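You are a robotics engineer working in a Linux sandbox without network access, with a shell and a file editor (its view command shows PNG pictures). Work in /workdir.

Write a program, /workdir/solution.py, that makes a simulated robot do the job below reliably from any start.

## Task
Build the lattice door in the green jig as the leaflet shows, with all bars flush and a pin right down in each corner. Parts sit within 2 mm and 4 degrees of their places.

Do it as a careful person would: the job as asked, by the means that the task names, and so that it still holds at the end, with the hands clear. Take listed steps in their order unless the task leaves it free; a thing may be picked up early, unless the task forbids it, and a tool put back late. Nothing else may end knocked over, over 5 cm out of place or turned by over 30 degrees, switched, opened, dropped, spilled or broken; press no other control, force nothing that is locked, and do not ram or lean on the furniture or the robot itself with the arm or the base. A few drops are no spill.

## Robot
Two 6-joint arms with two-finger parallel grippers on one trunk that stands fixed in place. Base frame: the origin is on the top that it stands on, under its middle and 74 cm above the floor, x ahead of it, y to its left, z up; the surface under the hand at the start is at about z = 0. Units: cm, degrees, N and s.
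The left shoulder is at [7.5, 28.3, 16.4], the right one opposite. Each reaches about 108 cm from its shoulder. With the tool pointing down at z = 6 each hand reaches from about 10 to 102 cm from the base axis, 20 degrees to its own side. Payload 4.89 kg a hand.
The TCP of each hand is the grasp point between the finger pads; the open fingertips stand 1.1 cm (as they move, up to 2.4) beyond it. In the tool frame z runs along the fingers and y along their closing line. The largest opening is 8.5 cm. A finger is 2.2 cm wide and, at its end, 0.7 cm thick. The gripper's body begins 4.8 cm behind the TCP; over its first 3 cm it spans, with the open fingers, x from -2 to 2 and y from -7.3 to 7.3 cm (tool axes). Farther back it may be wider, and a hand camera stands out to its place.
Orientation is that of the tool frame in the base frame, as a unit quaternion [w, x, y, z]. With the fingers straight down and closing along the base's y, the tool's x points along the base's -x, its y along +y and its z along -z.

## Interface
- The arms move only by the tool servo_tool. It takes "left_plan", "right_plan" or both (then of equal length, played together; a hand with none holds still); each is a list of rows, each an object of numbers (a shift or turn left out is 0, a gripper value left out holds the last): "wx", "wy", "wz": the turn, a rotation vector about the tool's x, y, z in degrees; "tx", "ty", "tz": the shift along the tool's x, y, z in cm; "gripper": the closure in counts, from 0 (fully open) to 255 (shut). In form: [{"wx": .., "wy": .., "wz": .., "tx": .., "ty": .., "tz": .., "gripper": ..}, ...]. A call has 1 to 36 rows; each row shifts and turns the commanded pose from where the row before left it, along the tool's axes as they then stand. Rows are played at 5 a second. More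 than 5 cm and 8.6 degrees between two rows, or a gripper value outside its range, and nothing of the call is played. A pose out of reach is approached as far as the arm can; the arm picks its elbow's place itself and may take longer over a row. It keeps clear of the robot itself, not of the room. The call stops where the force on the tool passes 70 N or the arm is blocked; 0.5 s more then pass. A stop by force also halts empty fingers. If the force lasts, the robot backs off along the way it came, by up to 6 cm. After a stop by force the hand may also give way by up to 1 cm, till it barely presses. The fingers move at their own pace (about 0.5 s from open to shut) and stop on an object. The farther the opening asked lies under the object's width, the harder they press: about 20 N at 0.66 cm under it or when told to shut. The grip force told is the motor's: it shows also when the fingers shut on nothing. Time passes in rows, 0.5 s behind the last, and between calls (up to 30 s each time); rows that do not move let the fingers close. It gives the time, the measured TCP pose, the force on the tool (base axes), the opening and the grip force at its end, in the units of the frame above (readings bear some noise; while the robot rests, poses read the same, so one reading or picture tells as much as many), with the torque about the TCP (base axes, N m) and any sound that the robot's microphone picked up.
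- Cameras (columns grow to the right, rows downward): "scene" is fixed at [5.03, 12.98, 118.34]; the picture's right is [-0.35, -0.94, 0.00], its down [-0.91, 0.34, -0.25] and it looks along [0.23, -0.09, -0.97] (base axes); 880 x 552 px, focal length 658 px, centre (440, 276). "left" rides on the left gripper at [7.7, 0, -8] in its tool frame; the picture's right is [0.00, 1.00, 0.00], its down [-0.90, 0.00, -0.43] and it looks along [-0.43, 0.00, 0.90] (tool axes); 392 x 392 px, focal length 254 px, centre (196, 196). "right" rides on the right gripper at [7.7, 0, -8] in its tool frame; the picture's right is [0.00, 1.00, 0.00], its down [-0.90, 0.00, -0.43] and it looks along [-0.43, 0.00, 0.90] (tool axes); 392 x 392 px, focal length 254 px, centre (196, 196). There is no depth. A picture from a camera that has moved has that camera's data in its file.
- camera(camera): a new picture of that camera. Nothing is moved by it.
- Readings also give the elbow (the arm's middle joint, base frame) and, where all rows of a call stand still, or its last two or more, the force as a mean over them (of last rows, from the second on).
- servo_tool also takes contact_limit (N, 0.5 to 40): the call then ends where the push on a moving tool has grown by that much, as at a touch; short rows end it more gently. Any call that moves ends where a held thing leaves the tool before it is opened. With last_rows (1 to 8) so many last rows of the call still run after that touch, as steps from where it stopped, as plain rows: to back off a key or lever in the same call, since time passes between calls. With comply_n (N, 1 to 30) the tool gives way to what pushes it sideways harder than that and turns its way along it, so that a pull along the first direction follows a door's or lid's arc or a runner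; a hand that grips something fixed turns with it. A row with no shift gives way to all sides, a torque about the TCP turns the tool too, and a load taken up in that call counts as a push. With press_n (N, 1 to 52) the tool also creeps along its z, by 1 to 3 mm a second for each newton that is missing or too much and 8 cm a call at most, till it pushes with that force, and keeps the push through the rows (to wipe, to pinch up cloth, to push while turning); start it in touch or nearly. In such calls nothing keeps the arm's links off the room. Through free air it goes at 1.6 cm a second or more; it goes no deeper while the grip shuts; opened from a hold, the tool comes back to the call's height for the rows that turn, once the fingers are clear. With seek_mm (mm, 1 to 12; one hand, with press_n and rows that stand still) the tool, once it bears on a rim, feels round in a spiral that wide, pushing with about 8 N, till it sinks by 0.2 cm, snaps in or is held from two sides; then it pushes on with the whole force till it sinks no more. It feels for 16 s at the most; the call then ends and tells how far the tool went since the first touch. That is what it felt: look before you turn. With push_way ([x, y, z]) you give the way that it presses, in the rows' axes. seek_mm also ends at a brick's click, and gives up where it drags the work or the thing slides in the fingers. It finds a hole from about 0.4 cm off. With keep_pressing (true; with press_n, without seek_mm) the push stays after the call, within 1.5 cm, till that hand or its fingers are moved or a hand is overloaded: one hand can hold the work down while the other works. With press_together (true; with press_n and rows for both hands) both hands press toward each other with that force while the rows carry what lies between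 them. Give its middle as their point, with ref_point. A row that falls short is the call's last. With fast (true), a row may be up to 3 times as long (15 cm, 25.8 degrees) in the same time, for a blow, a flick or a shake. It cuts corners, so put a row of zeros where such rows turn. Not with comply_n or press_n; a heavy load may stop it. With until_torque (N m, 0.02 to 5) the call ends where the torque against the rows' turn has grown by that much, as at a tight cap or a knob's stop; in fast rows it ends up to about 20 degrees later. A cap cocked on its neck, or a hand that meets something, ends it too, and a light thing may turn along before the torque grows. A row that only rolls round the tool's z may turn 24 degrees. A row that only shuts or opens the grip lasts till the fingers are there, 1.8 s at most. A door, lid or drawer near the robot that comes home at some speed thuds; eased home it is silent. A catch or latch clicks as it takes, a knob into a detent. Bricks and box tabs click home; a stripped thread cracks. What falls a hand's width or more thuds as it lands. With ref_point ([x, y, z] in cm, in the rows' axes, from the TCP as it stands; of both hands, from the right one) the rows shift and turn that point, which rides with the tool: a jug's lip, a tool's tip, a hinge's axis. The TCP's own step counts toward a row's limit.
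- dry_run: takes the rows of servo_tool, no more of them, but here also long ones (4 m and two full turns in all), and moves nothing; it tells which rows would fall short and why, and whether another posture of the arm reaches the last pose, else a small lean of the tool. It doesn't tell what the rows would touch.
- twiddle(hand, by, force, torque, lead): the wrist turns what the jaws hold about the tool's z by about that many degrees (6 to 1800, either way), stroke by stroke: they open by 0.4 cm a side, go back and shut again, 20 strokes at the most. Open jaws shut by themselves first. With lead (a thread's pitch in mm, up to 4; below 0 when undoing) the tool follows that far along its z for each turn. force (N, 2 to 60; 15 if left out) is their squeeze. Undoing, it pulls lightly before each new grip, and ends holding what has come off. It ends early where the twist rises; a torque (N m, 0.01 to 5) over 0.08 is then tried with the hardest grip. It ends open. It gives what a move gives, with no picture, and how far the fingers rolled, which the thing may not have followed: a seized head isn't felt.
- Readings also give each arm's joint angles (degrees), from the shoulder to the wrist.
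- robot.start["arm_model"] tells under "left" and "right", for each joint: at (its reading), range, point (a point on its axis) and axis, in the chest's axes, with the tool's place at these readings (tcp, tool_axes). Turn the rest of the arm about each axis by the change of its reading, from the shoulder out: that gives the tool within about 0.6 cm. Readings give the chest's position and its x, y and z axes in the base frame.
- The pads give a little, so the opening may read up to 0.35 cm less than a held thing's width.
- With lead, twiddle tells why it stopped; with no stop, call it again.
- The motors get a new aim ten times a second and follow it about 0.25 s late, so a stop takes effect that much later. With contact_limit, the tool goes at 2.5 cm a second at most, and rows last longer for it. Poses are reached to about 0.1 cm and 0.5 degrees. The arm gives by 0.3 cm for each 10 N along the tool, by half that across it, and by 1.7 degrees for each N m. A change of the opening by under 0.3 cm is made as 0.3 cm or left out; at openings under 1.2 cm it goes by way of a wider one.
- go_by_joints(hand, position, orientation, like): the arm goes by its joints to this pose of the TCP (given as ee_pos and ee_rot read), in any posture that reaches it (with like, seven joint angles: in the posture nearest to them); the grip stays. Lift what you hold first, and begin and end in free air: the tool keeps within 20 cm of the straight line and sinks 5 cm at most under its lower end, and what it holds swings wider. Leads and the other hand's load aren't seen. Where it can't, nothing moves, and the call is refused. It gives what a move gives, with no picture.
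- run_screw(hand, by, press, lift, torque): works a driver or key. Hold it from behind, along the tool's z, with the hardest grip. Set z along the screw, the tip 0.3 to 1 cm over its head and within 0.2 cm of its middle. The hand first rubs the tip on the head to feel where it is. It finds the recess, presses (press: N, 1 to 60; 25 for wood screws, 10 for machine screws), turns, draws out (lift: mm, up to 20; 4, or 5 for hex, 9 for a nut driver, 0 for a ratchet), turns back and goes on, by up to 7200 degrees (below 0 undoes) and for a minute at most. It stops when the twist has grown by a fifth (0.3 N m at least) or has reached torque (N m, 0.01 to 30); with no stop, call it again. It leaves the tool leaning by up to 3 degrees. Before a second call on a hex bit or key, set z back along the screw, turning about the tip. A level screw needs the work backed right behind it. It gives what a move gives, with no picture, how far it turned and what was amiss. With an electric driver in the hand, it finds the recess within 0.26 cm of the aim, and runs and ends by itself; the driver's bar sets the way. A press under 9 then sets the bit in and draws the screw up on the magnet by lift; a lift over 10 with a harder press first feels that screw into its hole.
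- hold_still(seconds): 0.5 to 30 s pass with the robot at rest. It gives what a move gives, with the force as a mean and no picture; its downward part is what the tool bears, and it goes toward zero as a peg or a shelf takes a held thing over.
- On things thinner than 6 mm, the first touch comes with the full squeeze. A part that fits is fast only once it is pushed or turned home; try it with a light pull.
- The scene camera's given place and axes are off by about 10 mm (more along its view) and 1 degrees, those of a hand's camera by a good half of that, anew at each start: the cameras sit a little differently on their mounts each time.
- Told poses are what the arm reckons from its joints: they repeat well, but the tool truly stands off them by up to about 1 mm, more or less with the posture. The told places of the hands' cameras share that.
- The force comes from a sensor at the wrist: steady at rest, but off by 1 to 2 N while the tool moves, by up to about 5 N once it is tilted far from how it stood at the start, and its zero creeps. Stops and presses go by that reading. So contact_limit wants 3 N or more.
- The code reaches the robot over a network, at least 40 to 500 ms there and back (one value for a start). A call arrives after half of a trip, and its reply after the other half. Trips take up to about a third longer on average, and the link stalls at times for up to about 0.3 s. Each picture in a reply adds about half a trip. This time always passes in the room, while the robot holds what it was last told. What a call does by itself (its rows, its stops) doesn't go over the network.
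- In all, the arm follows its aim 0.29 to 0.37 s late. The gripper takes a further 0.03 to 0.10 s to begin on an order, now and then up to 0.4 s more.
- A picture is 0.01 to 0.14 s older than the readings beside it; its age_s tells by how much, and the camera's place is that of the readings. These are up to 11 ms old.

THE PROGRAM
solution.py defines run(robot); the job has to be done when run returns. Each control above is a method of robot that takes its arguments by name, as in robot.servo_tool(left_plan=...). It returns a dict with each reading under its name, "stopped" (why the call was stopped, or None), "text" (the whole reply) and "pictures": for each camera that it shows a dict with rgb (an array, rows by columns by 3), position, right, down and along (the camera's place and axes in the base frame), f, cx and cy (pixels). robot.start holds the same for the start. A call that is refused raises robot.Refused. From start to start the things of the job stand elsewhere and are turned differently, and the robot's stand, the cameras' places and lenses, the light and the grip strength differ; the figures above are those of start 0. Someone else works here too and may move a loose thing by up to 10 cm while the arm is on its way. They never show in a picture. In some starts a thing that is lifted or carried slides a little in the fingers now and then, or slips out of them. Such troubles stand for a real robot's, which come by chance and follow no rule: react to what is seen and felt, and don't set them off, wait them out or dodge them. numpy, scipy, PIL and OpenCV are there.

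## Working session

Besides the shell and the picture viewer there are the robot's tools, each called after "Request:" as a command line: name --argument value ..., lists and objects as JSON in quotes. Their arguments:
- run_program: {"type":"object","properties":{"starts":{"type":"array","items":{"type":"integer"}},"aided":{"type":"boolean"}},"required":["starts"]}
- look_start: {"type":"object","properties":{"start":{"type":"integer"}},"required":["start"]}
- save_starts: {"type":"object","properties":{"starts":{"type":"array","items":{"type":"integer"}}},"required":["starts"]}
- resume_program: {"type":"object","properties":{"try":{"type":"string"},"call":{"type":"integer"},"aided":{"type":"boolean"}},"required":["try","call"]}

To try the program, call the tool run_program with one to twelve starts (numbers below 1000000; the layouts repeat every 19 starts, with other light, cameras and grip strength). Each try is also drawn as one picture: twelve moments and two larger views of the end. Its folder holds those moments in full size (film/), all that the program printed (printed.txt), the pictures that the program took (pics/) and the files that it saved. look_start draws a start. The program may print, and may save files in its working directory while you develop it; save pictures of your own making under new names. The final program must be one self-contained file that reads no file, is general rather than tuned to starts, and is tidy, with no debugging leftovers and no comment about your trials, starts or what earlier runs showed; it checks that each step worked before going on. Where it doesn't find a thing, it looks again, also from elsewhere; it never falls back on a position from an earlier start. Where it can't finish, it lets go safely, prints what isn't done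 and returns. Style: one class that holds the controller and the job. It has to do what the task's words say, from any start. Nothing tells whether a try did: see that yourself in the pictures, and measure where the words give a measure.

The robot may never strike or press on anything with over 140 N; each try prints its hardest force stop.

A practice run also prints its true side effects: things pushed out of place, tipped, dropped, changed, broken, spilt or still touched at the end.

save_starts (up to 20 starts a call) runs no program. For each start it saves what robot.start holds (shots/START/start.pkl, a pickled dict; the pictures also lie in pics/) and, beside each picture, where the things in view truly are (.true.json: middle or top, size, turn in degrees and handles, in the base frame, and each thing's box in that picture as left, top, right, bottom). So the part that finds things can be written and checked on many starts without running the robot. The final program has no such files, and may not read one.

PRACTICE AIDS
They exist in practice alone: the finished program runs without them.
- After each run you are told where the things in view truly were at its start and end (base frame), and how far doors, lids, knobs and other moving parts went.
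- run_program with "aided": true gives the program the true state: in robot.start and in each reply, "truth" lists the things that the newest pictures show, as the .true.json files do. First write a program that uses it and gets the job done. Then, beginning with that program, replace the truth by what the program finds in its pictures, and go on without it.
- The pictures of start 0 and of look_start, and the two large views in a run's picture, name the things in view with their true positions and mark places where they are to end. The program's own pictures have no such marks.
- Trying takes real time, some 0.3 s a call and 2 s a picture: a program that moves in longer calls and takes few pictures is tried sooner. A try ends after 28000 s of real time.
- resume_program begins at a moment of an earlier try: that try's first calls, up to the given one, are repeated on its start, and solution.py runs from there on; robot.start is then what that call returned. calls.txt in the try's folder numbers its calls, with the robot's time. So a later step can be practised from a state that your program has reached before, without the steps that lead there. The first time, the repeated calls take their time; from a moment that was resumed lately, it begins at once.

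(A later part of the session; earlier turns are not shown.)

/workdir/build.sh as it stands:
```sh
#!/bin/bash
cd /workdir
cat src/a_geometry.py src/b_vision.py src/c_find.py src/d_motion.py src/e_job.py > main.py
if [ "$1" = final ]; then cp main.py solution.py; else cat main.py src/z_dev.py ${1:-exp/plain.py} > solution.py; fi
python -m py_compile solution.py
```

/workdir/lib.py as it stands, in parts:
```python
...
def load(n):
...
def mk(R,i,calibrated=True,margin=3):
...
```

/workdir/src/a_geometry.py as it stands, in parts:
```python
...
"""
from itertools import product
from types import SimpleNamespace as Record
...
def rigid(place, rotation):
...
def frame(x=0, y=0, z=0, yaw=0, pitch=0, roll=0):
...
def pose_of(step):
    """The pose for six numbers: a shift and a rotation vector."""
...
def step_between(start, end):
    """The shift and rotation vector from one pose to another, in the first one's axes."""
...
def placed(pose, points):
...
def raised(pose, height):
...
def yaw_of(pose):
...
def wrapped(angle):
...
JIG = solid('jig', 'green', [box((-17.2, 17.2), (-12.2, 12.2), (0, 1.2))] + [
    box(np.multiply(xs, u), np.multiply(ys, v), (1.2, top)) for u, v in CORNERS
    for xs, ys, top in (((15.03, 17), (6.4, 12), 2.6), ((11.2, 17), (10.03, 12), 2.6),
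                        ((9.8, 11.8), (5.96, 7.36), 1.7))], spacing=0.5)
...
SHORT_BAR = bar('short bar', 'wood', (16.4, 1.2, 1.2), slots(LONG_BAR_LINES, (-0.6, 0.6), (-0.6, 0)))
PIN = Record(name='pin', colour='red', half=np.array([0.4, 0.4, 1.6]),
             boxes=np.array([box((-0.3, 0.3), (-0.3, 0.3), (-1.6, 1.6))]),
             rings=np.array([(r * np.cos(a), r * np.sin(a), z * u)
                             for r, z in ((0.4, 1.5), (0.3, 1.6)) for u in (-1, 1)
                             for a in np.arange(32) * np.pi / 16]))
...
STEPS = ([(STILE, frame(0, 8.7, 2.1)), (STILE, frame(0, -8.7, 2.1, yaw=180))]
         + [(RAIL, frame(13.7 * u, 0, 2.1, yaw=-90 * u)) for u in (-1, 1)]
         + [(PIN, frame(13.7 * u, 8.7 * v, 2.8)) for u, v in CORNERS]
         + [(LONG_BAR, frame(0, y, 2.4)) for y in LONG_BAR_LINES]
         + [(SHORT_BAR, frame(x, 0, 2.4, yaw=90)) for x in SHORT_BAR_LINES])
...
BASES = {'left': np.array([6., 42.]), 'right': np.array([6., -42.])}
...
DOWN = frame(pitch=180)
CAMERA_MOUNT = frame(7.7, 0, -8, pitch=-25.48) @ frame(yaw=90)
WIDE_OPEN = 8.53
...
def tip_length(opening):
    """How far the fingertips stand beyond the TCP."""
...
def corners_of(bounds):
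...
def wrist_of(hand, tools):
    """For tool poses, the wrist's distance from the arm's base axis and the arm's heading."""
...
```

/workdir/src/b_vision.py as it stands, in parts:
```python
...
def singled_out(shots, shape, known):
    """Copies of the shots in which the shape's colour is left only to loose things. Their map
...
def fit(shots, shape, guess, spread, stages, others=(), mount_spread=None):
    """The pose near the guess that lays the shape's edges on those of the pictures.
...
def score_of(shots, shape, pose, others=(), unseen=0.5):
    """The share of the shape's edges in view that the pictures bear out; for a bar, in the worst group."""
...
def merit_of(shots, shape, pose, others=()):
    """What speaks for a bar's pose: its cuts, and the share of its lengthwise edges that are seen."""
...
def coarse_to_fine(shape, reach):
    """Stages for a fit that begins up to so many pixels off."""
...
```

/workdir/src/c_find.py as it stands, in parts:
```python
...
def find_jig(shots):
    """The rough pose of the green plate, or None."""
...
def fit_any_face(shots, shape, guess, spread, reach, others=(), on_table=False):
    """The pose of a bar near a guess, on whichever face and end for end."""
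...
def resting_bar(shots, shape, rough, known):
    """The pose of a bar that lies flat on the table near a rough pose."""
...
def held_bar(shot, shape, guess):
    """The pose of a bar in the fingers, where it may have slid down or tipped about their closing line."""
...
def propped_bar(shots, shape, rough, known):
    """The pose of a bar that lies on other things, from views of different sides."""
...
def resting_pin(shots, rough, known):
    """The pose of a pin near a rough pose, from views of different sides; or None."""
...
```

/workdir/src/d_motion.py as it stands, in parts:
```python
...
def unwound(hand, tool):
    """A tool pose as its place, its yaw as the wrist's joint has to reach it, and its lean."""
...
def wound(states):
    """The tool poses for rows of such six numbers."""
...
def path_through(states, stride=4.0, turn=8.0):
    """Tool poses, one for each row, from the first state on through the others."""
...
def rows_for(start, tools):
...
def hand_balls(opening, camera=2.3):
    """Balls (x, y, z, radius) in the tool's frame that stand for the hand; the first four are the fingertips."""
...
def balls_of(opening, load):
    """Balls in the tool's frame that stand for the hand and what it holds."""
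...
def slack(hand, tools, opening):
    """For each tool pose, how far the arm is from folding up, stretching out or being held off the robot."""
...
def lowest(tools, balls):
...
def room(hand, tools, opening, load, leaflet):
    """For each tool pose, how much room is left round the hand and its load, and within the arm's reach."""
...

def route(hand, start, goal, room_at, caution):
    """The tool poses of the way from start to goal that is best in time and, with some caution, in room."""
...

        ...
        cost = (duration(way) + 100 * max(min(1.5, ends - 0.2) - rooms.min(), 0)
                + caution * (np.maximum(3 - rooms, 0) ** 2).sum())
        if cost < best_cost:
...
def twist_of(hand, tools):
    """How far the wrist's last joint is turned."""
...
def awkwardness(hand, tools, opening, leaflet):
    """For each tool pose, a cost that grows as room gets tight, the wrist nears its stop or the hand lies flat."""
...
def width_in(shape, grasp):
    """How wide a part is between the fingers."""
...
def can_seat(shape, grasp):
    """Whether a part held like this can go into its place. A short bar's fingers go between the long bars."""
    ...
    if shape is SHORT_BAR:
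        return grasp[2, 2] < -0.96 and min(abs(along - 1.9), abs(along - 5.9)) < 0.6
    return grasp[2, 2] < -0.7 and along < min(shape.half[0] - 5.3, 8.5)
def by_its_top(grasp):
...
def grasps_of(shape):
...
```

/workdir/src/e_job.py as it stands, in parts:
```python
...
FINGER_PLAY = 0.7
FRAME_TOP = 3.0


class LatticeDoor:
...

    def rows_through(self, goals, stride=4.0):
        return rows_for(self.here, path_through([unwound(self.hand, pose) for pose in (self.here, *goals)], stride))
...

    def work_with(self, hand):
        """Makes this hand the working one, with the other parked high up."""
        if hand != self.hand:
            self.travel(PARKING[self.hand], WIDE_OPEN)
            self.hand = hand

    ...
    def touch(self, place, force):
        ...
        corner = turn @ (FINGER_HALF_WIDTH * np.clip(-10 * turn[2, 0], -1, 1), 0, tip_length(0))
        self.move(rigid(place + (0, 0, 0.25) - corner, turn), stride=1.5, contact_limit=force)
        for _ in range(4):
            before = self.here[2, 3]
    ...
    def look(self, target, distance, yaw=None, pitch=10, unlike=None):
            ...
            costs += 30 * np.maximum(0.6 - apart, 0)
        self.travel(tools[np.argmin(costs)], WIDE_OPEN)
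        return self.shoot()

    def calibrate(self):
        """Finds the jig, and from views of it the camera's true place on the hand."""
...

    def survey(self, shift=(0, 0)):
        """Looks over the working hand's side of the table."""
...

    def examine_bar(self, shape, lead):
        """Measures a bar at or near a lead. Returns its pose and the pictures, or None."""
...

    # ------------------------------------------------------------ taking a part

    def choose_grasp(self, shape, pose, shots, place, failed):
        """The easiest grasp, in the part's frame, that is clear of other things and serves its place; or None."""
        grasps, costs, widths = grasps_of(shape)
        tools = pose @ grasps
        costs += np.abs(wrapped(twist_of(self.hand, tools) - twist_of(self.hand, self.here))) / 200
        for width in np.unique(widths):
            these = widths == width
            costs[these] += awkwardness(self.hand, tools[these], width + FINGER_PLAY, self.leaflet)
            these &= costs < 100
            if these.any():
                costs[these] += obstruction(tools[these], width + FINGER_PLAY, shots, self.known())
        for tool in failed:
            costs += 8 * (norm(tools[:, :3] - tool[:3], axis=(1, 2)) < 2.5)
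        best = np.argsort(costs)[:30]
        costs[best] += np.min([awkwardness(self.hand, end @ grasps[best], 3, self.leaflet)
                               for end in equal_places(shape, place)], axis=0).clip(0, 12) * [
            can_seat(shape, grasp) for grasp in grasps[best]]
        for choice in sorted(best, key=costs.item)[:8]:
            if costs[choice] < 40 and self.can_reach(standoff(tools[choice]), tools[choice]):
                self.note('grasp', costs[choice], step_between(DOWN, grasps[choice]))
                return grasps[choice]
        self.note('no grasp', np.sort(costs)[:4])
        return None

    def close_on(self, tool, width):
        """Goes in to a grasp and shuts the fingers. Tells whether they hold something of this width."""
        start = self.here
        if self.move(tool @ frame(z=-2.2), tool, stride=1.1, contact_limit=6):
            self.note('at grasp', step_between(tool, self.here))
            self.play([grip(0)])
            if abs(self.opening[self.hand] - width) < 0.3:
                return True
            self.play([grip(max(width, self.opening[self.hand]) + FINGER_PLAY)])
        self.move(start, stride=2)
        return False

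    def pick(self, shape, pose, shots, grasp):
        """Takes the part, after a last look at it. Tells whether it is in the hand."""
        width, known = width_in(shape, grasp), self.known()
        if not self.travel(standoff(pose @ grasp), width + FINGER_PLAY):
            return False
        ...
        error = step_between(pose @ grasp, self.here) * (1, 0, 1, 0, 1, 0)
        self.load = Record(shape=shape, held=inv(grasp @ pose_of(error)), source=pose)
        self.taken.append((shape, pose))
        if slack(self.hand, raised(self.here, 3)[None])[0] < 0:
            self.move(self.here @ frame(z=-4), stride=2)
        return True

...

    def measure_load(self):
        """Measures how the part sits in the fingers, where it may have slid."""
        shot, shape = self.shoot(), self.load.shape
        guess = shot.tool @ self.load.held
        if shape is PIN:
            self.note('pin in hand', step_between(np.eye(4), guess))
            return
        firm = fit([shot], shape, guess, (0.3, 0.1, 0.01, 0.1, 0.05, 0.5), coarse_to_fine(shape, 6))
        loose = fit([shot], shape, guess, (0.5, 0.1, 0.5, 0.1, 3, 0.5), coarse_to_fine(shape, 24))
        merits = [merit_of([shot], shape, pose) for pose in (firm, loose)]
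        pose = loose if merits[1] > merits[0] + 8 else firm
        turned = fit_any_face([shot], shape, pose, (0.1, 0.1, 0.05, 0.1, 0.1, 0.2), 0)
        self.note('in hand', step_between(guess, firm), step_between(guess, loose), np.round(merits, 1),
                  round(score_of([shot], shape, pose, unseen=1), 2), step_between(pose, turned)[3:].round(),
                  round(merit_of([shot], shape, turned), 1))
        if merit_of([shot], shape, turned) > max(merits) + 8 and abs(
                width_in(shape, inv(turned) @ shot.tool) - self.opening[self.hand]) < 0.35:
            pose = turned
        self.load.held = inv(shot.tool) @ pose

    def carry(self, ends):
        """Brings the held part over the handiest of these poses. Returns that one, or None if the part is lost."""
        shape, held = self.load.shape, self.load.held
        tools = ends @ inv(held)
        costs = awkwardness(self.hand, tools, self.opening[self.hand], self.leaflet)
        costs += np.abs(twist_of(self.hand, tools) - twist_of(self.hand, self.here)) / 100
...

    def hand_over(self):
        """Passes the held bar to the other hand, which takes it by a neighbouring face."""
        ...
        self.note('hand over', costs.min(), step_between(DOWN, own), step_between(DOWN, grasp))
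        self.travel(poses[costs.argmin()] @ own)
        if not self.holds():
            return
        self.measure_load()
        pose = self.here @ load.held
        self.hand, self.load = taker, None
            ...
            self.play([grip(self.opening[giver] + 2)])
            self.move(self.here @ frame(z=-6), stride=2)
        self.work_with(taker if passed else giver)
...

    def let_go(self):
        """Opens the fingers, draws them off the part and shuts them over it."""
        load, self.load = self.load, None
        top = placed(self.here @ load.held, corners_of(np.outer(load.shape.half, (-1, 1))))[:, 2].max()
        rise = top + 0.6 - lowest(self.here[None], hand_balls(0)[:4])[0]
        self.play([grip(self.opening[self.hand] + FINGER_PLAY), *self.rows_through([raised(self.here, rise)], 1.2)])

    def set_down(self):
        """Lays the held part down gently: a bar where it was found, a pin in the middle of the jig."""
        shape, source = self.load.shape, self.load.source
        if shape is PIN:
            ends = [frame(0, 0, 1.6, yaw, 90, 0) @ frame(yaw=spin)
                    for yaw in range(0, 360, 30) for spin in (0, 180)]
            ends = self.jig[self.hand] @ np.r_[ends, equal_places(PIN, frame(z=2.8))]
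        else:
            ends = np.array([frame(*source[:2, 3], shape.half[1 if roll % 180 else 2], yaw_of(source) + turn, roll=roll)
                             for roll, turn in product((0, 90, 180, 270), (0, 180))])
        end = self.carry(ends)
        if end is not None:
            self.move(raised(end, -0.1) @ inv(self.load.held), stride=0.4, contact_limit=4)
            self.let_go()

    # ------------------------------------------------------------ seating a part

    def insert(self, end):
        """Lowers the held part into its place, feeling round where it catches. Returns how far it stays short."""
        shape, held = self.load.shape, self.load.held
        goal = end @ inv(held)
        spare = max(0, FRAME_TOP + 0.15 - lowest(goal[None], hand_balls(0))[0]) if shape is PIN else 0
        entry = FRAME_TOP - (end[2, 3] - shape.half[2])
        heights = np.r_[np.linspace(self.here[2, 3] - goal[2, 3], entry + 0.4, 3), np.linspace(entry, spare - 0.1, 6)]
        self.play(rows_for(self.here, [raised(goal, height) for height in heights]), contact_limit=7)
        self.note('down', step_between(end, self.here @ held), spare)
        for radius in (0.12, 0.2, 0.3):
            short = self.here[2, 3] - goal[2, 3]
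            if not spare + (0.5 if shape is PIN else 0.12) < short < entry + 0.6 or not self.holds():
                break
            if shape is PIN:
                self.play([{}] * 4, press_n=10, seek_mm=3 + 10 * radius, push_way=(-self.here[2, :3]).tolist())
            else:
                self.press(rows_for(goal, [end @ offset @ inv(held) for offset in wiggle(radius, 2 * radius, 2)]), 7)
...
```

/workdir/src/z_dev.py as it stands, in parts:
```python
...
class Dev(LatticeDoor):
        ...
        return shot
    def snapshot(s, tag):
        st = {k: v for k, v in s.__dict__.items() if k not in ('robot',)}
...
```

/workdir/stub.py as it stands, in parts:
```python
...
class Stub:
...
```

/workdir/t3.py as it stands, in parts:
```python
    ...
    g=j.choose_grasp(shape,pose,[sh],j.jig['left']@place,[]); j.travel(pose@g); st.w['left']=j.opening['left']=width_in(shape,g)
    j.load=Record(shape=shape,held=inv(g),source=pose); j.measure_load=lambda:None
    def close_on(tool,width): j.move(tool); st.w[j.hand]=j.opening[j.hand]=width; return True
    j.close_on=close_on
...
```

```bash
cd /workdir && python - <<'EOF'
def sub(path, old, new, count=1):
    s=open(path).read()
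    assert old in s, (path, old[:60])
    open(path,'w').write(s.replace(old,new,count))
def between(path, a, b, new):
    s=open(path).read(); i=s.index(a); j=s.index(b,i) if b else len(s)
    open(path,'w').write(s[:i]+new+s[j:])
D='src/d_motion.py'; E='src/e_job.py'
sub(D,"grasp[2, 2] < -0.96 and min(abs(along - 1.9), abs(along - 5.9)) < 0.6","grasp[2, 2] < -0.98 and min(abs(along - 1.9), abs(along - 5.9)) < 0.35")
sub(D,"np.maximum(3 - rooms, 0) ** 2","np.maximum(5 - rooms, 0) ** 2")
sub(E,"FRAME_TOP = 3.0\n","CREEP = 0.3\nPLATE_TOP, FRAME_TOP = 1.2, 3.0\n")

between(E,"    def rows_through(","    def work_with(",'''    def path(self, poses, stride=4.0):
        """The tool poses, one for each row, from the first pose straight through the others."""
        return list(path_through([unwound(self.hand, pose) for pose in poses], stride))

    def is_at(self, goal, within=0.5):
        error = step_between(self.here, goal)
        return norm(error[:3]) < within and norm(error[3:]) < 4 * within

    def move(self, goal, stride):
        self.play(rows_for(self.here, self.path([self.here, goal], stride)))

    def approach(self, near, goal, force):
        """Goes to a pose near the goal and creeps on to the goal, unless something is touched."""
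        tools = self.path([self.here, near], 2) + self.path([near, goal], CREEP)
        self.play(rows_for(self.here, tools), contact_limit=force)

    def height_at(self, tool):
        """How high the lowest point of the hand and its load is at a tool pose."""
        return lowest(tool[None], balls_of(self.opening[self.hand], self.load))[0]

    def travel_height(self):
        """The height that clears the work. A held bar is given room to tip in the fingers."""
        return TRAVEL_HEIGHT + (0.2 * self.load.shape.half[0] if self.load else 0)

    def can_follow(self, tools, opening):
        """Whether the arm can follow these tool poses. Where that is in doubt, the robot is asked."""
        if slack(self.hand, np.array(tools), opening).min() > 5:
            return True
        rows = rows_for(self.here, tools[::-1 - len(tools) // 36][::-1])
        if self.load is None:
            rows[0].update(grip(opening))
        return 'fall short' not in self.robot.dry_run(**{f'{self.hand}_plan': rows})['text']

    def way_to(self, goal, opening, then=()):
        """The tool poses of a lift clear of the work and those of a way from there to the goal, after
        which the arm can go on through further poses; or None."""
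        here, lift = self.here, []
        rise = min(self.travel_height(), self.height_at(goal)) - self.height_at(here)
        if rise > 0.3:
            back = here @ frame(z=-rise / max(-here[2, 2], 0.5))
            lifts = ([raised(here, rise)], [raised(here, 2), raised(back, 2)], [back])
            lifts = (self.path([here, *poses], 2.2) for poses in lifts)
            lift = next((tools for tools in lifts if self.can_follow(tools, self.opening[self.hand])), [])
        widest = max(opening, self.opening[self.hand])
        for caution in (0, 0.1, 2):
            way = list(route(self.hand, [here, *lift][-1], goal, caution,
                             lambda tools: room(self.hand, tools, widest, self.load, self.leaflet)))
            if (lift or rise <= 0.3) and self.can_follow([*lift, *way, *then], opening):
                return lift, way
        return None

    def travel(self, goal, opening=None):
        """Goes to the goal round whatever is in the way, setting the opening if one is given.
        Tells whether the hand arrived."""
        found = self.way_to(goal, self.opening[self.hand] if opening is None else opening)
        if found is None:
            return False
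        lift, way = found
        rows = rows_for(self.here, lift + way)
        if opening is not None:
            rows[len(lift)].update(grip(opening))
        self.play(rows)
        return self.is_at(goal)

    def handiest(self, tools):
        """The index of the tool pose that is easiest to go to."""
        costs = awkwardness(self.hand, tools, self.opening[self.hand], self.leaflet)
        return np.argmin(costs + np.abs(twist_of(self.hand, tools) - twist_of(self.hand, self.here)) / 100)

    def park(self):
        """Takes the working hand high up, out of the other's way."""
        for _ in range(3):
            if self.travel(PARKING[self.hand], WIDE_OPEN):
                return
            self.move(self.here @ frame(z=-5), 2)
        raise RuntimeError(f'the {self.hand} hand could not be taken out of the way')

''')
sub(E,"def route(hand, start, goal, room_at, caution)","x") if False else None
sub(D,"def route(hand, start, goal, room_at, caution)","def route(hand, start, goal, caution, room_at)")
sub(E,'''        """Makes this hand the working one, with the other parked high up."""
        if hand != self.hand:
            self.travel(PARKING[self.hand], WIDE_OPEN)
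''','''        """Makes this hand the working one, with the other parked."""
        if hand != self.hand:
            self.park()
''')
sub(E,'''        self.move(rigid(place + (0, 0, 0.25) - corner, turn), stride=1.5, contact_limit=force)
''','''        goal = rigid(place + (0, 0, 0.25) - corner, turn)
        self.approach(rigid((*goal[:2, 3], self.here[2, 3]), turn), goal, force)
''')
sub(E,'''        self.travel(tools[np.argmin(costs)], WIDE_OPEN)
        return self.shoot()
''','''        for tool in tools[np.argsort(costs)[[0, 6, 25, 80]]]:
            if self.travel(tool, WIDE_OPEN):
                break
        return self.shoot()
''')
between(E,"    def calibrate(","    def survey(",'''    def locate_jig(self, turn):
        """The jig's rough pose, or None, and the pictures that were taken to find it."""
        shots = []
        for x, y in ((36, 0), (36, 18), (36, -18), (46, 0), (26, 0)):
            shots.append(self.look((x, y, 0), 48, turn, 15))
            rough = find_jig(shots)
            if rough is not None:
                break
        return rough, shots

    def calibrate(self):
        """Measures the jig, the camera's true place on the hand, and at what height the hand feels the table."""
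        hand = self.hand
        for turn in (0, 15, -15):
            rough, shots = self.locate_jig(turn)
            if rough is None:
                continue
            self.leaflet = frame(rough[0, 3] + 17, rough[1, 3])
            shots.append(self.look(rough[:3, 3], 34, turn - 50, 15))
            for u, v, yaw in ((-1, 1, -80), (-1, -1, -25), (1, -1, 25), (1, 1, 80)):
                shots.append(self.look(placed(rough, (12.5 * u, 8.5 * v, PLATE_TOP)), 19, turn + yaw, 5))
            jig = fit(shots, JIG, rough, (3, 3, 0.001, 0.03, 0.03, 3), coarse_to_fine(JIG, 24), mount_spread=(1,) * 6)
            self.note(hand, step_between(np.eye(4), jig), score_of(shots, JIG, jig),
                      step_between(shots[0].tool @ CAMERA_MOUNT, shots[0].camera))
            if score_of(shots, JIG, jig) > 0.6 and self.travel(frame(*jig[:2, 3], 4.8, yaw=60) @ DOWN, 0):
                self.table[hand] = self.touch(placed(jig, (0, 0, PLATE_TOP)), 6) - PLATE_TOP
                self.note('table', self.table[hand])
                if abs(self.table[hand]) < 0.5:
                    self.jig[hand], self.mount[hand] = jig, inv(shots[0].tool) @ shots[0].camera
                    self.surveys += shots[:-4]
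                    return
        raise RuntimeError('the jig could not be measured')

''')
between(E,"    def examine_bar(","    # ------------------------------------------------------------ taking a part",'''    def loose_score(self, shots, shape, pose):
        """How well the pictures show a part at a pose; 0 for one that is built in."""
        known = self.known()
        if any(kind is shape and norm(place[:3, 3] - pose[:3, 3]) < 0.7 for kind, place in known):
            return 0
        self.note('seen', step_between(np.eye(4), pose), round(score_of(shots, shape, pose, known), 2))
        return score_of(shots, shape, pose, known)

    def examine_bar(self, shape, lead):
        """Measures a bar at or near a lead; of several, the topmost. Returns its pose and the pictures, or None."""
        heading, known = wrist_of(self.hand, lead)[1], self.known()
        yaw = heading + wrapped(2 * (yaw_of(lead) - heading)) / 2
        shots, roughs = self.sight(shape, lead, shape.half[0] + 12, yaw, 20)
        if not roughs:
            return None
        pose = resting_bar(shots, shape, roughs[0], known)
        if self.loose_score(shots, shape, pose) > 0.72:
            return pose, shots
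        shots += singled_out([self.look(roughs[0][:3, 3], shape.half[0] + 14, yaw + 90, 0, shots[0])], shape, known)
        choices = [(0.1, resting_bar(shots, shape, pose, known))]
        for rough in roughs:
            pose = propped_bar(shots, shape, rough, known)
            choices.append((max(pose[2, 3] - 1.5 * shape.half[2], 0) / 4, pose))
        scored = [(bonus + score, pose) for bonus, pose in choices
                  if (score := self.loose_score(shots, shape, pose)) > 0.52]
        return (max(scored, key=lambda pair: pair[0])[1], shots) if scored else None

    def examine_pin(self, lead):
        """Measures a pin at or near a lead. Returns its pose and the pictures, or None."""
        heading, known = wrist_of(self.hand, lead)[1], self.known()
        first, roughs = self.sight(PIN, lead, 20, heading + 40, 0)
        for rough in roughs:
            shots = first + singled_out([self.look(rough[:3, 3], 18, heading - 40, 0, first[0])], PIN, known)
            pose = resting_pin(shots, rough, known)
            if pose is not None and self.loose_score(shots, PIN, pose) > 0.55:
                return pose, shots
        return None

''')
between(E,"    def choose_grasp(","    def pick(",'''    def choose_grasp(self, shape, pose, shots, place, failed):
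        """The easiest grasp, in the part's frame, that is clear of other things and serves its place; or None.
        A part that may sit in something has to come straight up."""
        grasps, costs, widths = grasps_of(shape)
        tools, rise = pose @ grasps, 2 * (pose[2, 3] > 1.8)
        costs += np.abs(wrapped(twist_of(self.hand, tools) - twist_of(self.hand, self.here))) / 200
        for width in np.unique(widths):
            these, opening = widths == width, width + FINGER_PLAY
            costs[these] += np.max([awkwardness(self.hand, raised(tools[these], height), opening, self.leaflet)
                                    for height in (0, rise)], axis=0)
            these &= costs < 100
            if these.any():
                costs[these] += obstruction(tools[these], opening, shots, self.known())
        for tool in failed:
            costs += 8 * (norm(tools[:, :3] - tool[:3], axis=(1, 2)) < 2.5)
        best = np.argsort(costs)[:60]
        at_place = np.min([awkwardness(self.hand, end @ grasps[best], 3, self.leaflet)
                           for end in equal_places(shape, place)], axis=0)
        costs[best] += at_place.clip(0, 12) * [can_seat(shape, grasp) for grasp in grasps[best]]
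        for _ in range(10):
            choice = min(best, key=costs.item)
            tool = tools[choice]
            if costs[choice] > 40:
                break
            if self.way_to(standoff(tool), widths[choice] + FINGER_PLAY, (tool, raised(tool, rise))):
                self.note('grasp', costs[choice], step_between(DOWN, grasps[choice]))
                return grasps[choice]
            costs += 2 * (norm(tools[:, :3] - tool[:3], axis=(1, 2)) < 1)
            costs[choice] = np.inf
        self.note('no grasp', np.sort(costs)[:4])
        return None

    def close_on(self, tool, width):
        """Goes in to a grasp and shuts the fingers. Tells whether they hold something of this width."""
        start = self.here
        self.approach(tool @ frame(z=-2.2), tool, 6)
        if self.is_at(tool):
            self.note('at grasp', step_between(tool, self.here))
            self.play([grip(0)])
            if abs(self.opening[self.hand] - width) < 0.3:
                return True
            self.play([grip(max(width, self.opening[self.hand]) + FINGER_PLAY)])
        self.move(start, 2)
        return False

''')
sub(E,"self.load = Record(shape=shape, held=inv(grasp @ pose_of(error)), source=pose)","self.load = Record(shape=shape, held=inv(grasp @ pose_of(error)))")
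sub(E,'''        if slack(self.hand, raised(self.here, 3)[None])[0] < 0:
            self.move(self.here @ frame(z=-4), stride=2)
''','')
between(E,"    def measure_load(","    def hand_over(",'''    def measure_load(self):
        """Measures how the part sits in the fingers. Tells whether that is about as it was thought to."""
        shot, shape = self.shoot(), self.load.shape
        if shape is PIN:
            return True
        guess = shot.tool @ self.load.held
        pose = held_bar(shot, shape, guess)
        turned = fit_any_face([shot], shape, pose, (0.05, 0.05, 0.05, 0.1, 0.1, 0.1), 0)
        self.note('in hand', step_between(guess, pose), round(score_of([shot], shape, pose, unseen=1), 2),
                  step_between(pose, turned)[3:].round(), round(merit_of([shot], shape, turned) - merit_of([shot], shape, pose), 2))
        if (merit_of([shot], shape, turned) > merit_of([shot], shape, pose) + 0.3
                and abs(width_in(shape, inv(turned) @ shot.tool) - shot.opening) < 0.35):
            pose = turned
        self.load.held = inv(shot.tool) @ pose
        change = step_between(guess, pose)
        return norm(change[:3]) < 0.5 and norm(change[3:]) < 3

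    def carry(self, ends):
        """Brings the held part over the handiest of these poses. Returns that one, or None if it did not get there."""
        tools = ends @ inv(self.load.held)
        choice = self.handiest(tools)
        arrived = self.travel(raised(tools[choice], self.travel_height() - self.height_at(tools[choice])))
        return ends[choice] if self.holds() and arrived else None

''')
sub(E,'''        self.travel(poses[costs.argmin()] @ own)
        if not self.holds():
            return
        self.measure_load()
''','''        if not (self.travel(poses[costs.argmin()] @ own) and self.holds() and self.measure_load()):
            return
''')
sub(E,"self.move(self.here @ frame(z=-6), stride=2)","self.move(self.here @ frame(z=-6), 2)")
between(E,"    def let_go(",None,'''    def let_go(self):
        """Opens the fingers and draws them off the part."""
        load, self.load = self.load, None
        top = placed(self.here @ load.held, corners_of(np.outer(load.shape.half, (-1, 1))))[:, 2].max()
        rise = top + 0.6 - lowest(self.here[None], hand_balls(0)[:4])[0]
        lift = rows_for(self.here, self.path([self.here, raised(self.here, rise)], 1.2))
        self.play([grip(self.opening[self.hand] + FINGER_PLAY), *lift])

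    def set_down(self):
        """Lays the held part down gently in the middle of the jig, a lattice bar across the frame,
        and makes it the next lead. Tells whether it was still in the hand for that."""
        shape = self.load.shape
        if shape is PIN:
            ends = [frame(yaw=yaw, pitch=pitch) @ frame(yaw=spin)
                    for yaw, pitch, spin in product(range(0, 360, 30), (0, 90, 180), (0, 180))]
        else:
            ends = [frame(yaw=yaw + 90 * (shape.colour == 'wood'), roll=roll)
                    for yaw, roll in product((0, 180), (0, 90, 180, 270))]
        self.carry(self.jig[self.hand] @ np.array(ends))
        if not self.holds():
            return False
        floor = raised(self.here, -self.height_at(self.here))
        self.approach(raised(floor, min(FRAME_TOP + 1.5, self.height_at(self.here))), floor, 4)
        self.leads.setdefault(shape.name, []).insert(0, self.here @ self.load.held)
        self.let_go()
        return True

    # ------------------------------------------------------------ seating a part

    def insert(self, end):
        """Lowers the held part into its place, feeling round where it catches. Returns how far it stays short."""
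        shape, held = self.load.shape, self.load.held
        goal = end @ inv(held)
        spare = max(0, FRAME_TOP + 0.15 - lowest(goal[None], hand_balls(0))[0]) if shape is PIN else 0
        entry = FRAME_TOP - (end[2, 3] - shape.half[2])
        self.approach(raised(goal, entry + 0.5), raised(goal, spare - 0.1), 7)
        self.note('down', step_between(end, self.here @ held), spare)
        for radius in (0.12, 0.2, 0.3):
            short = self.here[2, 3] - goal[2, 3]
            if not spare + (0.5 if shape is PIN else 0.12) < short < entry + 0.6 or not self.holds():
                break
            if shape is PIN:
                self.play([{}] * 4, press_n=10, seek_mm=3 + 10 * radius, push_way=(-self.here[2, :3]).tolist())
            else:
                self.press(rows_for(goal, [end @ offset @ inv(held) for offset in wiggle(radius, 2 * radius, 2)]), 7)
            self.note('wiggled', step_between(end, self.here @ held))
        return self.here[2, 3] - goal[2, 3] - spare

    def is_flush(self, shape, target):
        """Presses on the part from above, and tells whether its top is as low as it has to be.
        A short bar is pressed between two long ones."""
        along = np.copysign(1.9, placed(inv(target), self.here[:3, 3])[0]) if shape is SHORT_BAR else 0
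        top = placed(target, (along, 0, shape.half[2]))
        self.play([grip(0)])
        height = self.touch(top, 10) - self.table[self.hand] - top[2]
        self.note('top', height)
        return abs(height) < 0.14

    def shows_in_place(self, shots, shape, target):
        """Whether the pictures show a part in its place."""
        others = [(kind, pose) for kind, pose in self.known() if not np.allclose(pose, target)]
        pose = fit(shots, shape, target, (0.05, 0.05, 0.1, 0.3, 0.5, 0.2), coarse_to_fine(shape, 0), others)
        self.note('in place', shape.name, step_between(target, pose), round(score_of(shots, shape, pose, others, unseen=1), 2))
        return score_of(shots, shape, pose, others, unseen=1) > 0.5

    def lies_in_place(self, shape, place):
        """Whether a part is in its place, by a close look and a touch."""
        target = self.jig[self.hand] @ place
        if not self.shows_in_place([self.look(target[:3, 3], shape.half.max() + 14, pitch=20)], shape, target):
            return False
        tools = np.array([frame(*target[:2, 3], TRAVEL_HEIGHT + tip_length(0), yaw_of(target) + turn) @ DOWN
                          for turn in range(0, 360, 30 if shape is PIN else 180)])
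        return self.travel(tools[self.handiest(tools)], 0) and self.is_flush(shape, target)

    def seat(self, shape, place):
        """Puts the held part into its place. Tells whether it is there; if not, it is the next lead."""
        tries = 0
        for _ in range(9):
            target, grasp = self.jig[self.hand] @ place, inv(self.load.held)
            if shape is not PIN and not by_its_top(grasp):
                self.hand_over()
            elif not can_seat(shape, grasp) or tries == 3:
                break
            elif (end := self.carry(equal_places(shape, target))) is not None and self.measure_load():
                tries += 1
                if self.insert(end) < 0.7 and self.holds():
                    self.let_go()
                    if self.is_flush(shape, target):
                        return True
            if not self.holds():
                break
        if self.holds() and self.set_down():
            return False
        spot = self.here[:3, 3]
        if self.lies_in_place(shape, place):
            return True
        self.search_near(shape, spot)
        return False

    # ------------------------------------------------------------ the whole job

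    def prepare(self):
        """Parks both hands, then has each get to know the jig and its side of the table."""
        plans = {f'{hand}_plan': rows_for(self.tool[hand], wound(np.linspace(
            unwound(hand, self.tool[hand]), unwound(hand, PARKING[hand]), 21)[1:])) for hand in BASES}
        self.take_in(self.robot.servo_tool(**plans))
        for hand in ('right', 'left'):
            self.work_with(hand)
            self.calibrate()
            self.survey()

    def install(self, shape, place):
        """Finds a part of this shape and seats it in its place in the jig."""
        self.fresh_surveys = 0
        for _ in range(16):
            lead = self.next_lead(shape)
            if lead is None:
                break
            if self.fetch(shape, lead, place) and self.seat(shape, place):
                self.built.append((shape, place))
                return
        raise RuntimeError(f'no {shape.name} could be found and seated')

    def inspect(self):
        """Looks over the finished door, and puts back any part that has left its place."""
        jig = self.jig[self.hand]
        shots = [self.look(placed(jig, (x, 0, FRAME_TOP)), 24, yaw, 15) for x, yaw in ((-7, -35), (7, 35))]
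        for shape, place in STEPS:
            if not self.shows_in_place(shots, shape, jig @ place) and not self.lies_in_place(shape, place):
                self.built = [step for step in self.built if step[1] is not place]
                self.install(shape, place)

    def run(self):
        """Builds the door. If that fails, lays down what is held and tells what is not done."""
        try:
            self.prepare()
            for shape, place in STEPS:
                self.install(shape, place)
            self.inspect()
            self.park()
            print('The door is built.')
        except (RuntimeError, self.robot.Refused) as problem:
            missing = [shape.name for shape, place in STEPS if all(place is not done for _, done in self.built)]
            print(f'Stopped: {problem}. Not in place: {", ".join(missing) or "nothing"}.')
            with suppress(RuntimeError, self.robot.Refused):
                if self.holds():
                    self.set_down()
                self.park()


def run(robot):
    LatticeDoor(robot).run()
''')
sub('src/a_geometry.py',"from itertools import product","from contextlib import suppress\nfrom itertools import product")
EOF
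cat > exp/plain.py <<'EOF'

def experiment(job):
    LatticeDoor.run(job)
EOF
python - <<'EOF'
p='/workdir/src/z_dev.py'; s=open(p).read()
s=s.replace('''    def snapshot(s, tag):''','''    def prepare(s):
        super().prepare(); s.snapshot('prepared')
    def install(s, shape, place):
        super().install(shape, place); s.snapshot('done ' + shape.name)
    def snapshot(s, tag):''')
open(p,'w').write(s)
EOF
./build.sh && grep -n "stride=\|self.balls\|rows_through\|can_reach\|is_seated" src/e_job.py; python t3.py 2>&1 | cut -c1-200 | tail -70
```

```text
53:    def path(self, poses, stride=4.0):
    hand over 10.267169641337704 [  -4.     -0.      1.68 -180.     -0.      0.  ] [ 4.    1.28 -0.   90.    0.   -0.  ]
    hand over 10.267169641337704 [  -4.     -0.      1.68 -180.     -0.      0.  ] [ 4.    1.28 -0.   90.    0.   -0.  ]
    hand over 10.267169641337704 [  -4.     -0.      1.68 -180.     -0.      0.  ] [ 4.    1.28 -0.   90.    0.   -0.  ]
    hand over 10.267169641337704 [  -4.     -0.      1.68 -180.     -0.      0.  ] [ 4.    1.28 -0.   90.    0.   -0.  ]
stile 180 False
    grasp 10.031897321992497 [ -4.    -1.28   0.   -90.     0.     0.  ]
    hand over 2.1226928021013163 [ -4.    -1.28   0.   -90.     0.     0.  ] [   1.9     0.     -1.68   -0.     -0.   -180.  ]
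    hand over 2.1226928021013163 [ -4.    -1.28   0.   -90.     0.     0.  ] [   1.9     0.     -1.68   -0.     -0.   -180.  ]
    hand over 2.1226928021013163 [ -4.    -1.28   0.   -90.     0.     0.  ] [   1.9     0.     -1.68   -0.     -0.   -180.  ]
    hand over 2.1226928021013163 [ -4.    -1.28   0.   -90.     0.     0.  ] [   1.9     0.     -1.68   -0.     -0.   -180.  ]
stile 270 False
    grasp 10.031897321992497 [-4.    1.28  0.   90.    0.   -0.  ]
    hand over 1.2072452616003106 [-4.    1.28  0.   90.    0.   -0.  ] [ 1.9   0.   -1.68  0.    0.    0.  ]
    hand over 1.2072452616003106 [-4.    1.28  0.   90.    0.   -0.  ] [ 1.9   0.   -1.68  0.    0.    0.  ]
    hand over 1.2072452616003106 [-4.    1.28  0.   90.    0.   -0.  ] [ 1.9   0.   -1.68  0.    0.    0.  ]
    hand over 1.2072452616003106 [-4.    1.28  0.   90.    0.   -0.  ] [ 1.9   0.   -1.68  0.    0.    0.  ]
rail 90 False
    grasp 13.031897321992497 [  -4.     -0.      1.68 -180.     -0.      0.  ]
    hand over 10.267169641337704 [  -4.     -0.      1.68 -180.     -0.      0.  ] [ 4.    1.28 -0.   90.    0.   -0.  ]
    hand over 10.267169641337704 [  -4.     -0.      1.68 -180.     -0.      0.  ] [ 4.    1.28 -0.   90.    0.   -0.  ]
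    hand over 10.267169641337704 [  -4.     -0.      1.68 -180.     -0.      0.  ] [ 4.    1.28 -0.   90.    0.   -0.  ]
    hand over 10.267169641337704 [  -4.     -0.      1.68 -180.     -0.      0.  ] [ 4.    1.28 -0.   90.    0.   -0.  ]
rail 180 False
    grasp 10.031897321992497 [ -4.    -1.28   0.   -90.     0.     0.  ]
    hand over 2.1226928021013163 [ -4.    -1.28   0.   -90.     0.     0.  ] [   1.9     0.     -1.68   -0.     -0.   -180.  ]
    hand over 2.1226928021013163 [ -4.    -1.28   0.   -90.     0.     0.  ] [   1.9     0.     -1.68   -0.     -0.   -180.  ]
    hand over 2.1226928021013163 [ -4.    -1.28   0.   -90.     0.     0.  ] [   1.9     0.     -1.68   -0.     -0.   -180.  ]
    hand over 2.1226928021013163 [ -4.    -1.28   0.   -90.     0.     0.  ] [   1.9     0.     -1.68   -0.     -0.   -180.  ]
rail 270 False
    grasp 10.031897321992497 [-4.    1.98  0.   90.    0.   -0.  ]
    hand over 1.1999455951599118 [-4.    1.98  0.   90.    0.   -0.  ] [ 1.9   0.   -1.98  0.    0.    0.  ]
    hand over 1.1999455951599118 [-4.    1.98  0.   90.    0.   -0.  ] [ 1.9   0.   -1.98  0.    0.    0.  ]
    hand over 1.1999455951599118 [-4.    1.98  0.   90.    0.   -0.  ] [ 1.9   0.   -1.98  0.    0.    0.  ]
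    hand over 1.1999455951599118 [-4.    1.98  0.   90.    0.   -0.  ] [ 1.9   0.   -1.98  0.    0.    0.  ]
long bar 90 False
    grasp 13.031897321992497 [  -4.     -0.      1.98 -180.     -0.      0.  ]
    hand over 10.259270337241988 [  -4.     -0.      1.98 -180.     -0.      0.  ] [ 4.    1.98 -0.   90.    0.   -0.  ]
    hand over 10.259270337241988 [  -4.     -0.      1.98 -180.     -0.      0.  ] [ 4.    1.98 -0.   90.    0.   -0.  ]
    hand over 10.259270337241988 [  -4.     -0.      1.98 -180.     -0.      0.  ] [ 4.    1.98 -0.   90.    0.   -0.  ]
    hand over 10.259270337241988 [  -4.     -0.      1.98 -180.     -0.      0.  ] [ 4.    1.98 -0.   90.    0.   -0.  ]
long bar 180 False
    grasp 10.031897321992497 [ -4.    -1.98   0.   -90.     0.     0.  ]
    hand over 2.126272989072497 [ -4.    -1.98   0.   -90.     0.     0.  ] [   1.9     0.     -1.98   -0.     -0.   -180.  ]
    hand over 2.126272989072497 [ -4.    -1.98   0.   -90.     0.     0.  ] [   1.9     0.     -1.98   -0.     -0.   -180.  ]
    hand over 2.126272989072497 [ -4.    -1.98   0.   -90.     0.     0.  ] [   1.9     0.     -1.98   -0.     -0.   -180.  ]
    hand over 2.126272989072497 [ -4.    -1.98   0.   -90.     0.     0.  ] [   1.9     0.     -1.98   -0.     -0.   -180.  ]
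long bar 270 False
    grasp 10.031897321992497 [-4.    1.98  0.   90.    0.   -0.  ]
   left 15 [38.9 35.7  2.6 10.  -0.  -0. ] 8.53 {}
    hand over 1.1999455951599118 [-4.    1.98  0.   90.    0.   -0.  ] [ 1.9   0.   -1.98  0.    0.    0.  ]
   left 13 [ 37.    1.4  10.4   0.  -45.   -0. ] 1.2 {}
    hand over 1.1999455951599118 [-4.    1.98  0.   90.    0.   -0.  ] [ 1.9   0.   -1.98  0.    0.    0.  ]
   left 1 [ 37.    1.4  10.4   0.  -45.   -0. ] 1.2 {}
    hand over 1.1999455951599118 [-4.    1.98  0.   90.    0.   -0.  ] [ 1.9   0.   -1.98  0.    0.    0.  ]
   left 1 [ 37.    1.4  10.4   0.  -45.   -0. ] 1.2 {}
    hand over 1.1999455951599118 [-4.    1.98  0.   90.    0.   -0.  ] [ 1.9   0.   -1.98  0.    0.    0.  ]
   left 1 [ 37.    1.4  10.4   0.  -45.   -0. ] 1.2 {}
short bar 90 False
    grasp 13.031897321992497 [  -4.     -0.      1.98 -180.     -0.      0.  ]
    hand over 10.259270337241988 [  -4.     -0.      1.98 -180.     -0.      0.  ] [ 4.    1.98 -0.   90.    0.   -0.  ]
    hand over 10.259270337241988 [  -4.     -0.      1.98 -180.     -0.      0.  ] [ 4.    1.98 -0.   90.    0.   -0.  ]
    hand over 10.259270337241988 [  -4.     -0.      1.98 -180.     -0.      0.  ] [ 4.    1.98 -0.   90.    0.   -0.  ]
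    hand over 10.259270337241988 [  -4.     -0.      1.98 -180.     -0.      0.  ] [ 4.    1.98 -0.   90.    0.   -0.  ]
short bar 180 False
    grasp 10.031897321992497 [ -4.    -1.98   0.   -90.     0.     0.  ]
    hand over 2.126272989072497 [ -4.    -1.98   0.   -90.     0.     0.  ] [   1.9     0.     -1.98   -0.     -0.   -180.  ]
    hand over 2.126272989072497 [ -4.    -1.98   0.   -90.     0.     0.  ] [   1.9     0.     -1.98   -0.     -0.   -180.  ]
    hand over 2.126272989072497 [ -4.    -1.98   0.   -90.     0.     0.  ] [   1.9     0.     -1.98   -0.     -0.   -180.  ]
    hand over 2.126272989072497 [ -4.    -1.98   0.   -90.     0.     0.  ] [   1.9     0.     -1.98   -0.     -0.   -180.  ]
short bar 270 False
```

```bash
cd /workdir && python - <<'EOF'
def sub(path, old, new, count=1):
    s=open(path).read()
    assert old in s, (path, old[:60])
    open(path,'w').write(s.replace(old,new,count))
def between(path, a, b, new):
    s=open(path).read(); i=s.index(a); j=s.index(b,i) if b else len(s)
    open(path,'w').write(s[:i]+new+s[j:])
E='src/e_job.py'
between(E,"    def way_to(","    def travel(",'''    def lift_by(self, rise):
        """The tool poses of a lift: straight up, or back along the fingers where the robot is in the way."""
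        here = self.here
        back = here @ frame(z=-rise / max(-here[2, 2], 0.5))
        for poses in ([raised(here, rise)], [raised(here, 2), raised(back, 2)], [back]):
            tools = self.path([here, *poses], 2.2)
            if self.can_follow(tools, self.opening[self.hand]):
                return tools
        return self.path([here, here @ frame(z=-3)], 2.2)

    def way_to(self, goal, opening, then=()):
        """The tool poses of a lift clear of the work and those of a way from there to the goal, after
        which the arm can go on through further poses; or None."""
        rise = min(self.travel_height(), self.height_at(goal)) - self.height_at(self.here)
        lift = self.lift_by(rise) if rise > 0.3 else []
        widest = max(opening, self.opening[self.hand])
        for caution in (0, 0.1, 2):
            way = list(route(self.hand, [self.here, *lift][-1], goal, caution,
                             lambda tools: room(self.hand, tools, widest, self.load, self.leaflet)))
            if self.can_follow([*lift, *way, *then], opening):
                return lift, way
        return None

''')
sub('t3.py','j.measure_load=lambda:None','j.measure_load=lambda:True')
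sub('t3.py','j.move(tool)','j.move(tool,2)')
EOF
./build.sh; python t3.py 2>&1 | cut -c1-200 | grep -v "hand over [0-9]"
```

```text
    leads [(0.87, 36.4, 38.4, -4), (0.84, 28.8, 31.8, -4)]
    seen [36.468 38.457  0.9    0.     0.001 -3.434] 0.96
0.9992165565490723
    grasp 1.081152585221467 [ 0.    0.   -1.68  0.    0.    0.  ]
0.1745004653930664
    leads [(0.79, 26.2, 14.8, -48)]
    seen [ 26.155  15.625   1.3    84.297 -37.246 -37.246] 0.1
    seen [  25.465   15.741    0.9   -164.501   73.07     0.   ] 0.15
    seen [ 26.206  14.524   3.911   0.459   1.585 132.24 ] 0.78
5.770905017852783
    grasp 0.947795201565895 [  -0.     -0.     -1.68   -0.     -0.   -180.  ]
0.16123557090759277
drop view
[(0.77, 29.0, 31.4, -4), (0.77, 33.6, 31.6, 32)]
    leads [(1.0, 24.3, -17.9, 0), (0.99, 20.1, -33.5, 0), (0.98, 26.3, -24.8, 0)]
    seen [ 26.273 -24.775   1.596  -0.004   0.007  58.939] 0.78
0.42327308654785156
    grasp 1.2395708301998882 [-0.35  -0.35  -2.778 -4.712 11.376 44.832]
0.3420076370239258
    leads [(0.98, 24.3, -14.7, 0), (0.95, 24.1, -19.0, 0)]
    seen [ 23.978 -15.567   1.995  -0.002   0.    165.397] 0.73
0.4289405345916748
    grasp 0.0448217448338258 [ -0.     0.    -2.83   0.     0.   135.  ]
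0.4131801128387451
    leads [(1.0, 47.3, -14.3, 0), (1.0, 49.5, -8.0, 0), (0.72, 44.0, -2.2, 0)]
    seen [ 49.712  -8.277   0.398 -93.448  49.686  93.491] 0.99
0.44531941413879395
    grasp 9.622413093930843 [   2.269   -0.       1.893 -164.438   -0.      73.213]
0.2039034366607666
    leads [(1.0, 43.6, -3.7, 0)]
    seen [ 43.817  -3.354   2.8    -0.001   0.    173.06 ] 0.63
0.9362809658050537
    grasp 0.058056488277849025 [ -0.     0.    -2.83   0.     0.   135.  ]
0.37695813179016113
hand over
    grasp 10.031897321992497 [-4.    1.28  0.   90.    0.   -0.  ]
stile 90 True
    grasp 13.031897321992497 [  -4.     -0.      1.68 -180.     -0.      0.  ]
stile 180 True
    grasp 10.031897321992497 [ -4.    -1.28   0.   -90.     0.     0.  ]
stile 270 True
    grasp 10.031897321992497 [-4.    1.28  0.   90.    0.   -0.  ]
rail 90 True
    grasp 13.031897321992497 [  -4.     -0.      1.68 -180.     -0.      0.  ]
rail 180 True
    grasp 10.031897321992497 [ -4.    -1.28   0.   -90.     0.     0.  ]
rail 270 True
    grasp 10.031897321992497 [-4.    1.98  0.   90.    0.   -0.  ]
long bar 90 True
    grasp 13.031897321992497 [  -4.     -0.      1.98 -180.     -0.      0.  ]
long bar 180 True
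    grasp 10.031897321992497 [ -4.    -1.98   0.   -90.     0.     0.  ]
long bar 270 True
    grasp 10.031897321992497 [-4.    1.98  0.   90.    0.   -0.  ]
   left 15 [38.9 35.7  2.6 10.  -0.  -0. ] 8.53 {}
   left 13 [ 37.    1.4  10.4   0.  -45.   -0. ] 1.2 {}
   right 14 [31.1 -4.9 13.9 -0.  45.  -0. ] 3.21 {}
   right 3 [31.1 -1.4 10.4 -0.  45.  -0. ] 3.21 {}
   left 1 [ 37.    1.4  10.4   0.  -45.   -0. ] 3.21 {}
   left 4 [ 37.    5.6  14.6   0.  -45.   -0. ] 3.21 {}
   left 14 [51. 33. 58. -0.  0. -0.] 8.53 {}
short bar 90 True
    grasp 13.031897321992497 [  -4.     -0.      1.98 -180.     -0.      0.  ]
short bar 180 True
    grasp 10.031897321992497 [ -4.    -1.98   0.   -90.     0.     0.  ]
short bar 270 True
```

```bash
cd /workdir && cat > t5.py <<'EOF'
exec(open('stub.py').read())
R=load((11,16))
sh=mk(R,14); sh.layers['red']*=0; sh.layers['wood']*=0
for hand,p in (('right',(16.2,-39.9,1.6)),('right',(17.3,-43.3,1.6)),('right',(13.1,-31.3,1.6)),('right',(18,-33.7,1.6)),('right',(9.1,-11.2,1.6)),('left',(10.4,5.1,1.6)),('right',(24,-44.2,2.0)),('right',(19,-27.8,2.0)),('right',(24.4,-58.5,1.6))):
    j,st=job_for(R,4,hand); st.verbose=False; j.cast={hand:0}; j.shoot=lambda:Record(camera=j.here@CAMERA_MOUNT,tool=j.here)
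    pose=frame(*p); hd=wrist_of(hand,pose)[1]; t=time.time()
    a=j.look(pose[:3,3],20,hd+40,0); b=j.look(pose[:3,3],18,hd-40,0,a)
    print(p,'look slack',slack(hand,np.array([a.tool,b.tool]),8.5))
    g=j.choose_grasp(PIN,pose,[sh],j.jig[hand]@STEPS[4][1],[]); tool=pose@g
    lift,way=j.way_to(standoff(tool),1.5)
    print('   ',unwound(hand,tool).round(1),'slack',slack(hand,np.array([standoff(tool),tool,raised(tool,2),raised(tool,5.4)]),1.5),'way',len(way),slack(hand,np.array(way),8.5).min().round(1),round(time.time()-t,1))
EOF
python t5.py
```

```text
(16.2, -39.9, 1.6) look slack [2.02  1.959]
    grasp 9.741968877139 [ -1.351   0.362  -2.375   4.712  35.791 -14.502]
    [ 17.6 -39.5   4.   15.   -0.   36. ] slack [2.603 0.195 0.195 0.195] way 23 2.1 0.6
(17.3, -43.3, 1.6) look slack [1.91  2.111]
    grasp 6.3788000304507335 [-1.399  0.    -2.375  0.    36.     0.   ]
    [ 18.7 -43.3   4.   -0.   -0.   36. ] slack [3.502 1.092 1.092 1.092] way 21 1.8 0.6
(13.1, -31.3, 1.6) look slack [3.034 2.434]
    grasp 4.117239202812371 [ -0.484   0.838  -2.624  25.069 -14.474 117.94 ]
    [  13.6  -30.5    4.2 -120.     0.   -24. ] slack [2.406 1.583 1.204 0.482] way 7 1.4 0.5
(18, -33.7, 1.6) look slack [2.995 2.06 ]
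    grasp 3.3672988254607246 [ -0.484   0.838  -2.624  25.069 -14.474 117.94 ]
    [  18.5  -32.9    4.2 -120.     0.   -24. ] slack [4.114 1.992 3.058 2.434] way 2 2.2 0.5
(9.1, -11.2, 1.6) look slack [10.674 10.02 ]
    grasp 0.32643297077396477 [ -0.    -0.    -2.83  -0.     0.   -60.  ]
    [  9.1 -11.2   4.4  60.   -0.   -0. ] slack [ 8.393  6.573  7.758 10.012] way 8 8.4 0.6
(10.4, 5.1, 1.6) look slack [15.915 15.191]
    grasp 1.7398533628218886 [ -0.247   0.429  -2.778  12.558  -7.251 119.485]
    [  10.6    5.5    4.4 -120.     0.   -12. ] slack [ 8.832  7.696  8.707 10.691] way 4 8.8 0.6
(24, -44.2, 2.0) look slack [3.209 2.38 ]
    grasp 2.7359714295866078 [-0.495  0.    -2.778  0.    12.     0.   ]
    [ 24.5 -44.2   4.8   0.    0.   12. ] slack [3.144 1.586 2.556 3.185] way 15 2.0 0.6
(19, -27.8, 2.0) look slack [4.413 1.764]
    grasp 1.8953261927414544 [ -0.35    0.35   -2.778   4.712  11.376 -44.832]
    [ 19.3 -27.5   4.8  45.    0.   12. ] slack [3.032 2.283 2.338 3.167] way 13 2.2 0.6
(24.4, -58.5, 1.6) look slack [4.983 5.484]
    grasp 1.509332122719787 [-0.128 -0.478 -2.778 -7.852 10.233 74.709]
    [ 24.5 -59.    4.4 -75.   -0.   12. ] slack [6.499 5.805 5.796 6.364] way 7 4.8 0.6
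```

```bash
cd /workdir && cat > t.py <<'EOF'
exec(open('stub.py').read())
R=load((11,14)); T=R['shots'][37]['tool'].copy(); T[:3,3]=(18.61,-43.42,4.0)
print(unwound('right',T), twist_of('right',T), slack('right',np.array([raised(T,h) for h in (0,0.64,1.7,3,5)]),0.76))
S=pickle.load(open('reach_S.pkl','rb'))
for op in (8.53,1.5):
    b=np.array([s[1][s[2]] for s in S if s[3]!='ok' and s[2]>6 and s[0]==op]); print(np.percentile(slack('right',b,op),[0,5,25,50,75,95,99,100]))
EOF
python t.py
```

```text
[  18.61   -43.42     4.    -185.808   -0.236  -36.139] -149.95453177524297 [1.092 1.092 1.092 1.092 1.092]
[-3.201 -1.415 -0.878 -0.58  -0.254  0.226  0.823 12.11 ]
[-2.447 -1.248 -0.747 -0.402 -0.122  0.409  1.813 15.84 ]
```

```bash
cd /workdir && grep "^==" runs/011_start16/log.txt | head -9; cat > exp/resume.py <<'EOF'

def experiment(job):
    job.restore(STATE)
    job.built = list(STEPS[:len(job.built)])
    job.prepare = lambda: None
    for shape, place in STEPS[len(job.built):]:
        job.install(shape, place)
    job.inspect()
    job.park()
    print('The door is built.')
EOF
cat > rs.sh <<'EOF'
#!/bin/bash
# rs.sh RUN_DIR CALL
(echo "STATE = '/workdir/runs/$1/state_$2.pkl'"; cat /workdir/exp/${3:-resume}.py) > /workdir/exp/_r.py; /workdir/build.sh exp/_r.py
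EOF
chmod +x rs.sh
```

```text
== prepared at call 54 (real 207 s, cpu 6 s)
== done stile at call 68 (real 304 s, cpu 12 s)
== done stile at call 82 (real 373 s, cpu 15 s)
== done rail at call 98 (real 490 s, cpu 21 s)
== done rail at call 129 (real 645 s, cpu 28 s)
== done pin at call 168 (real 845 s, cpu 33 s)
== done pin at call 250 (real 1244 s, cpu 42 s)
== done pin at call 273 (real 1345 s, cpu 44 s)
== done pin at call 316 (real 1566 s, cpu 48 s)
```

```bash
cd /workdir && ./rs.sh 011_start16 168
```

```text
(no output)
```

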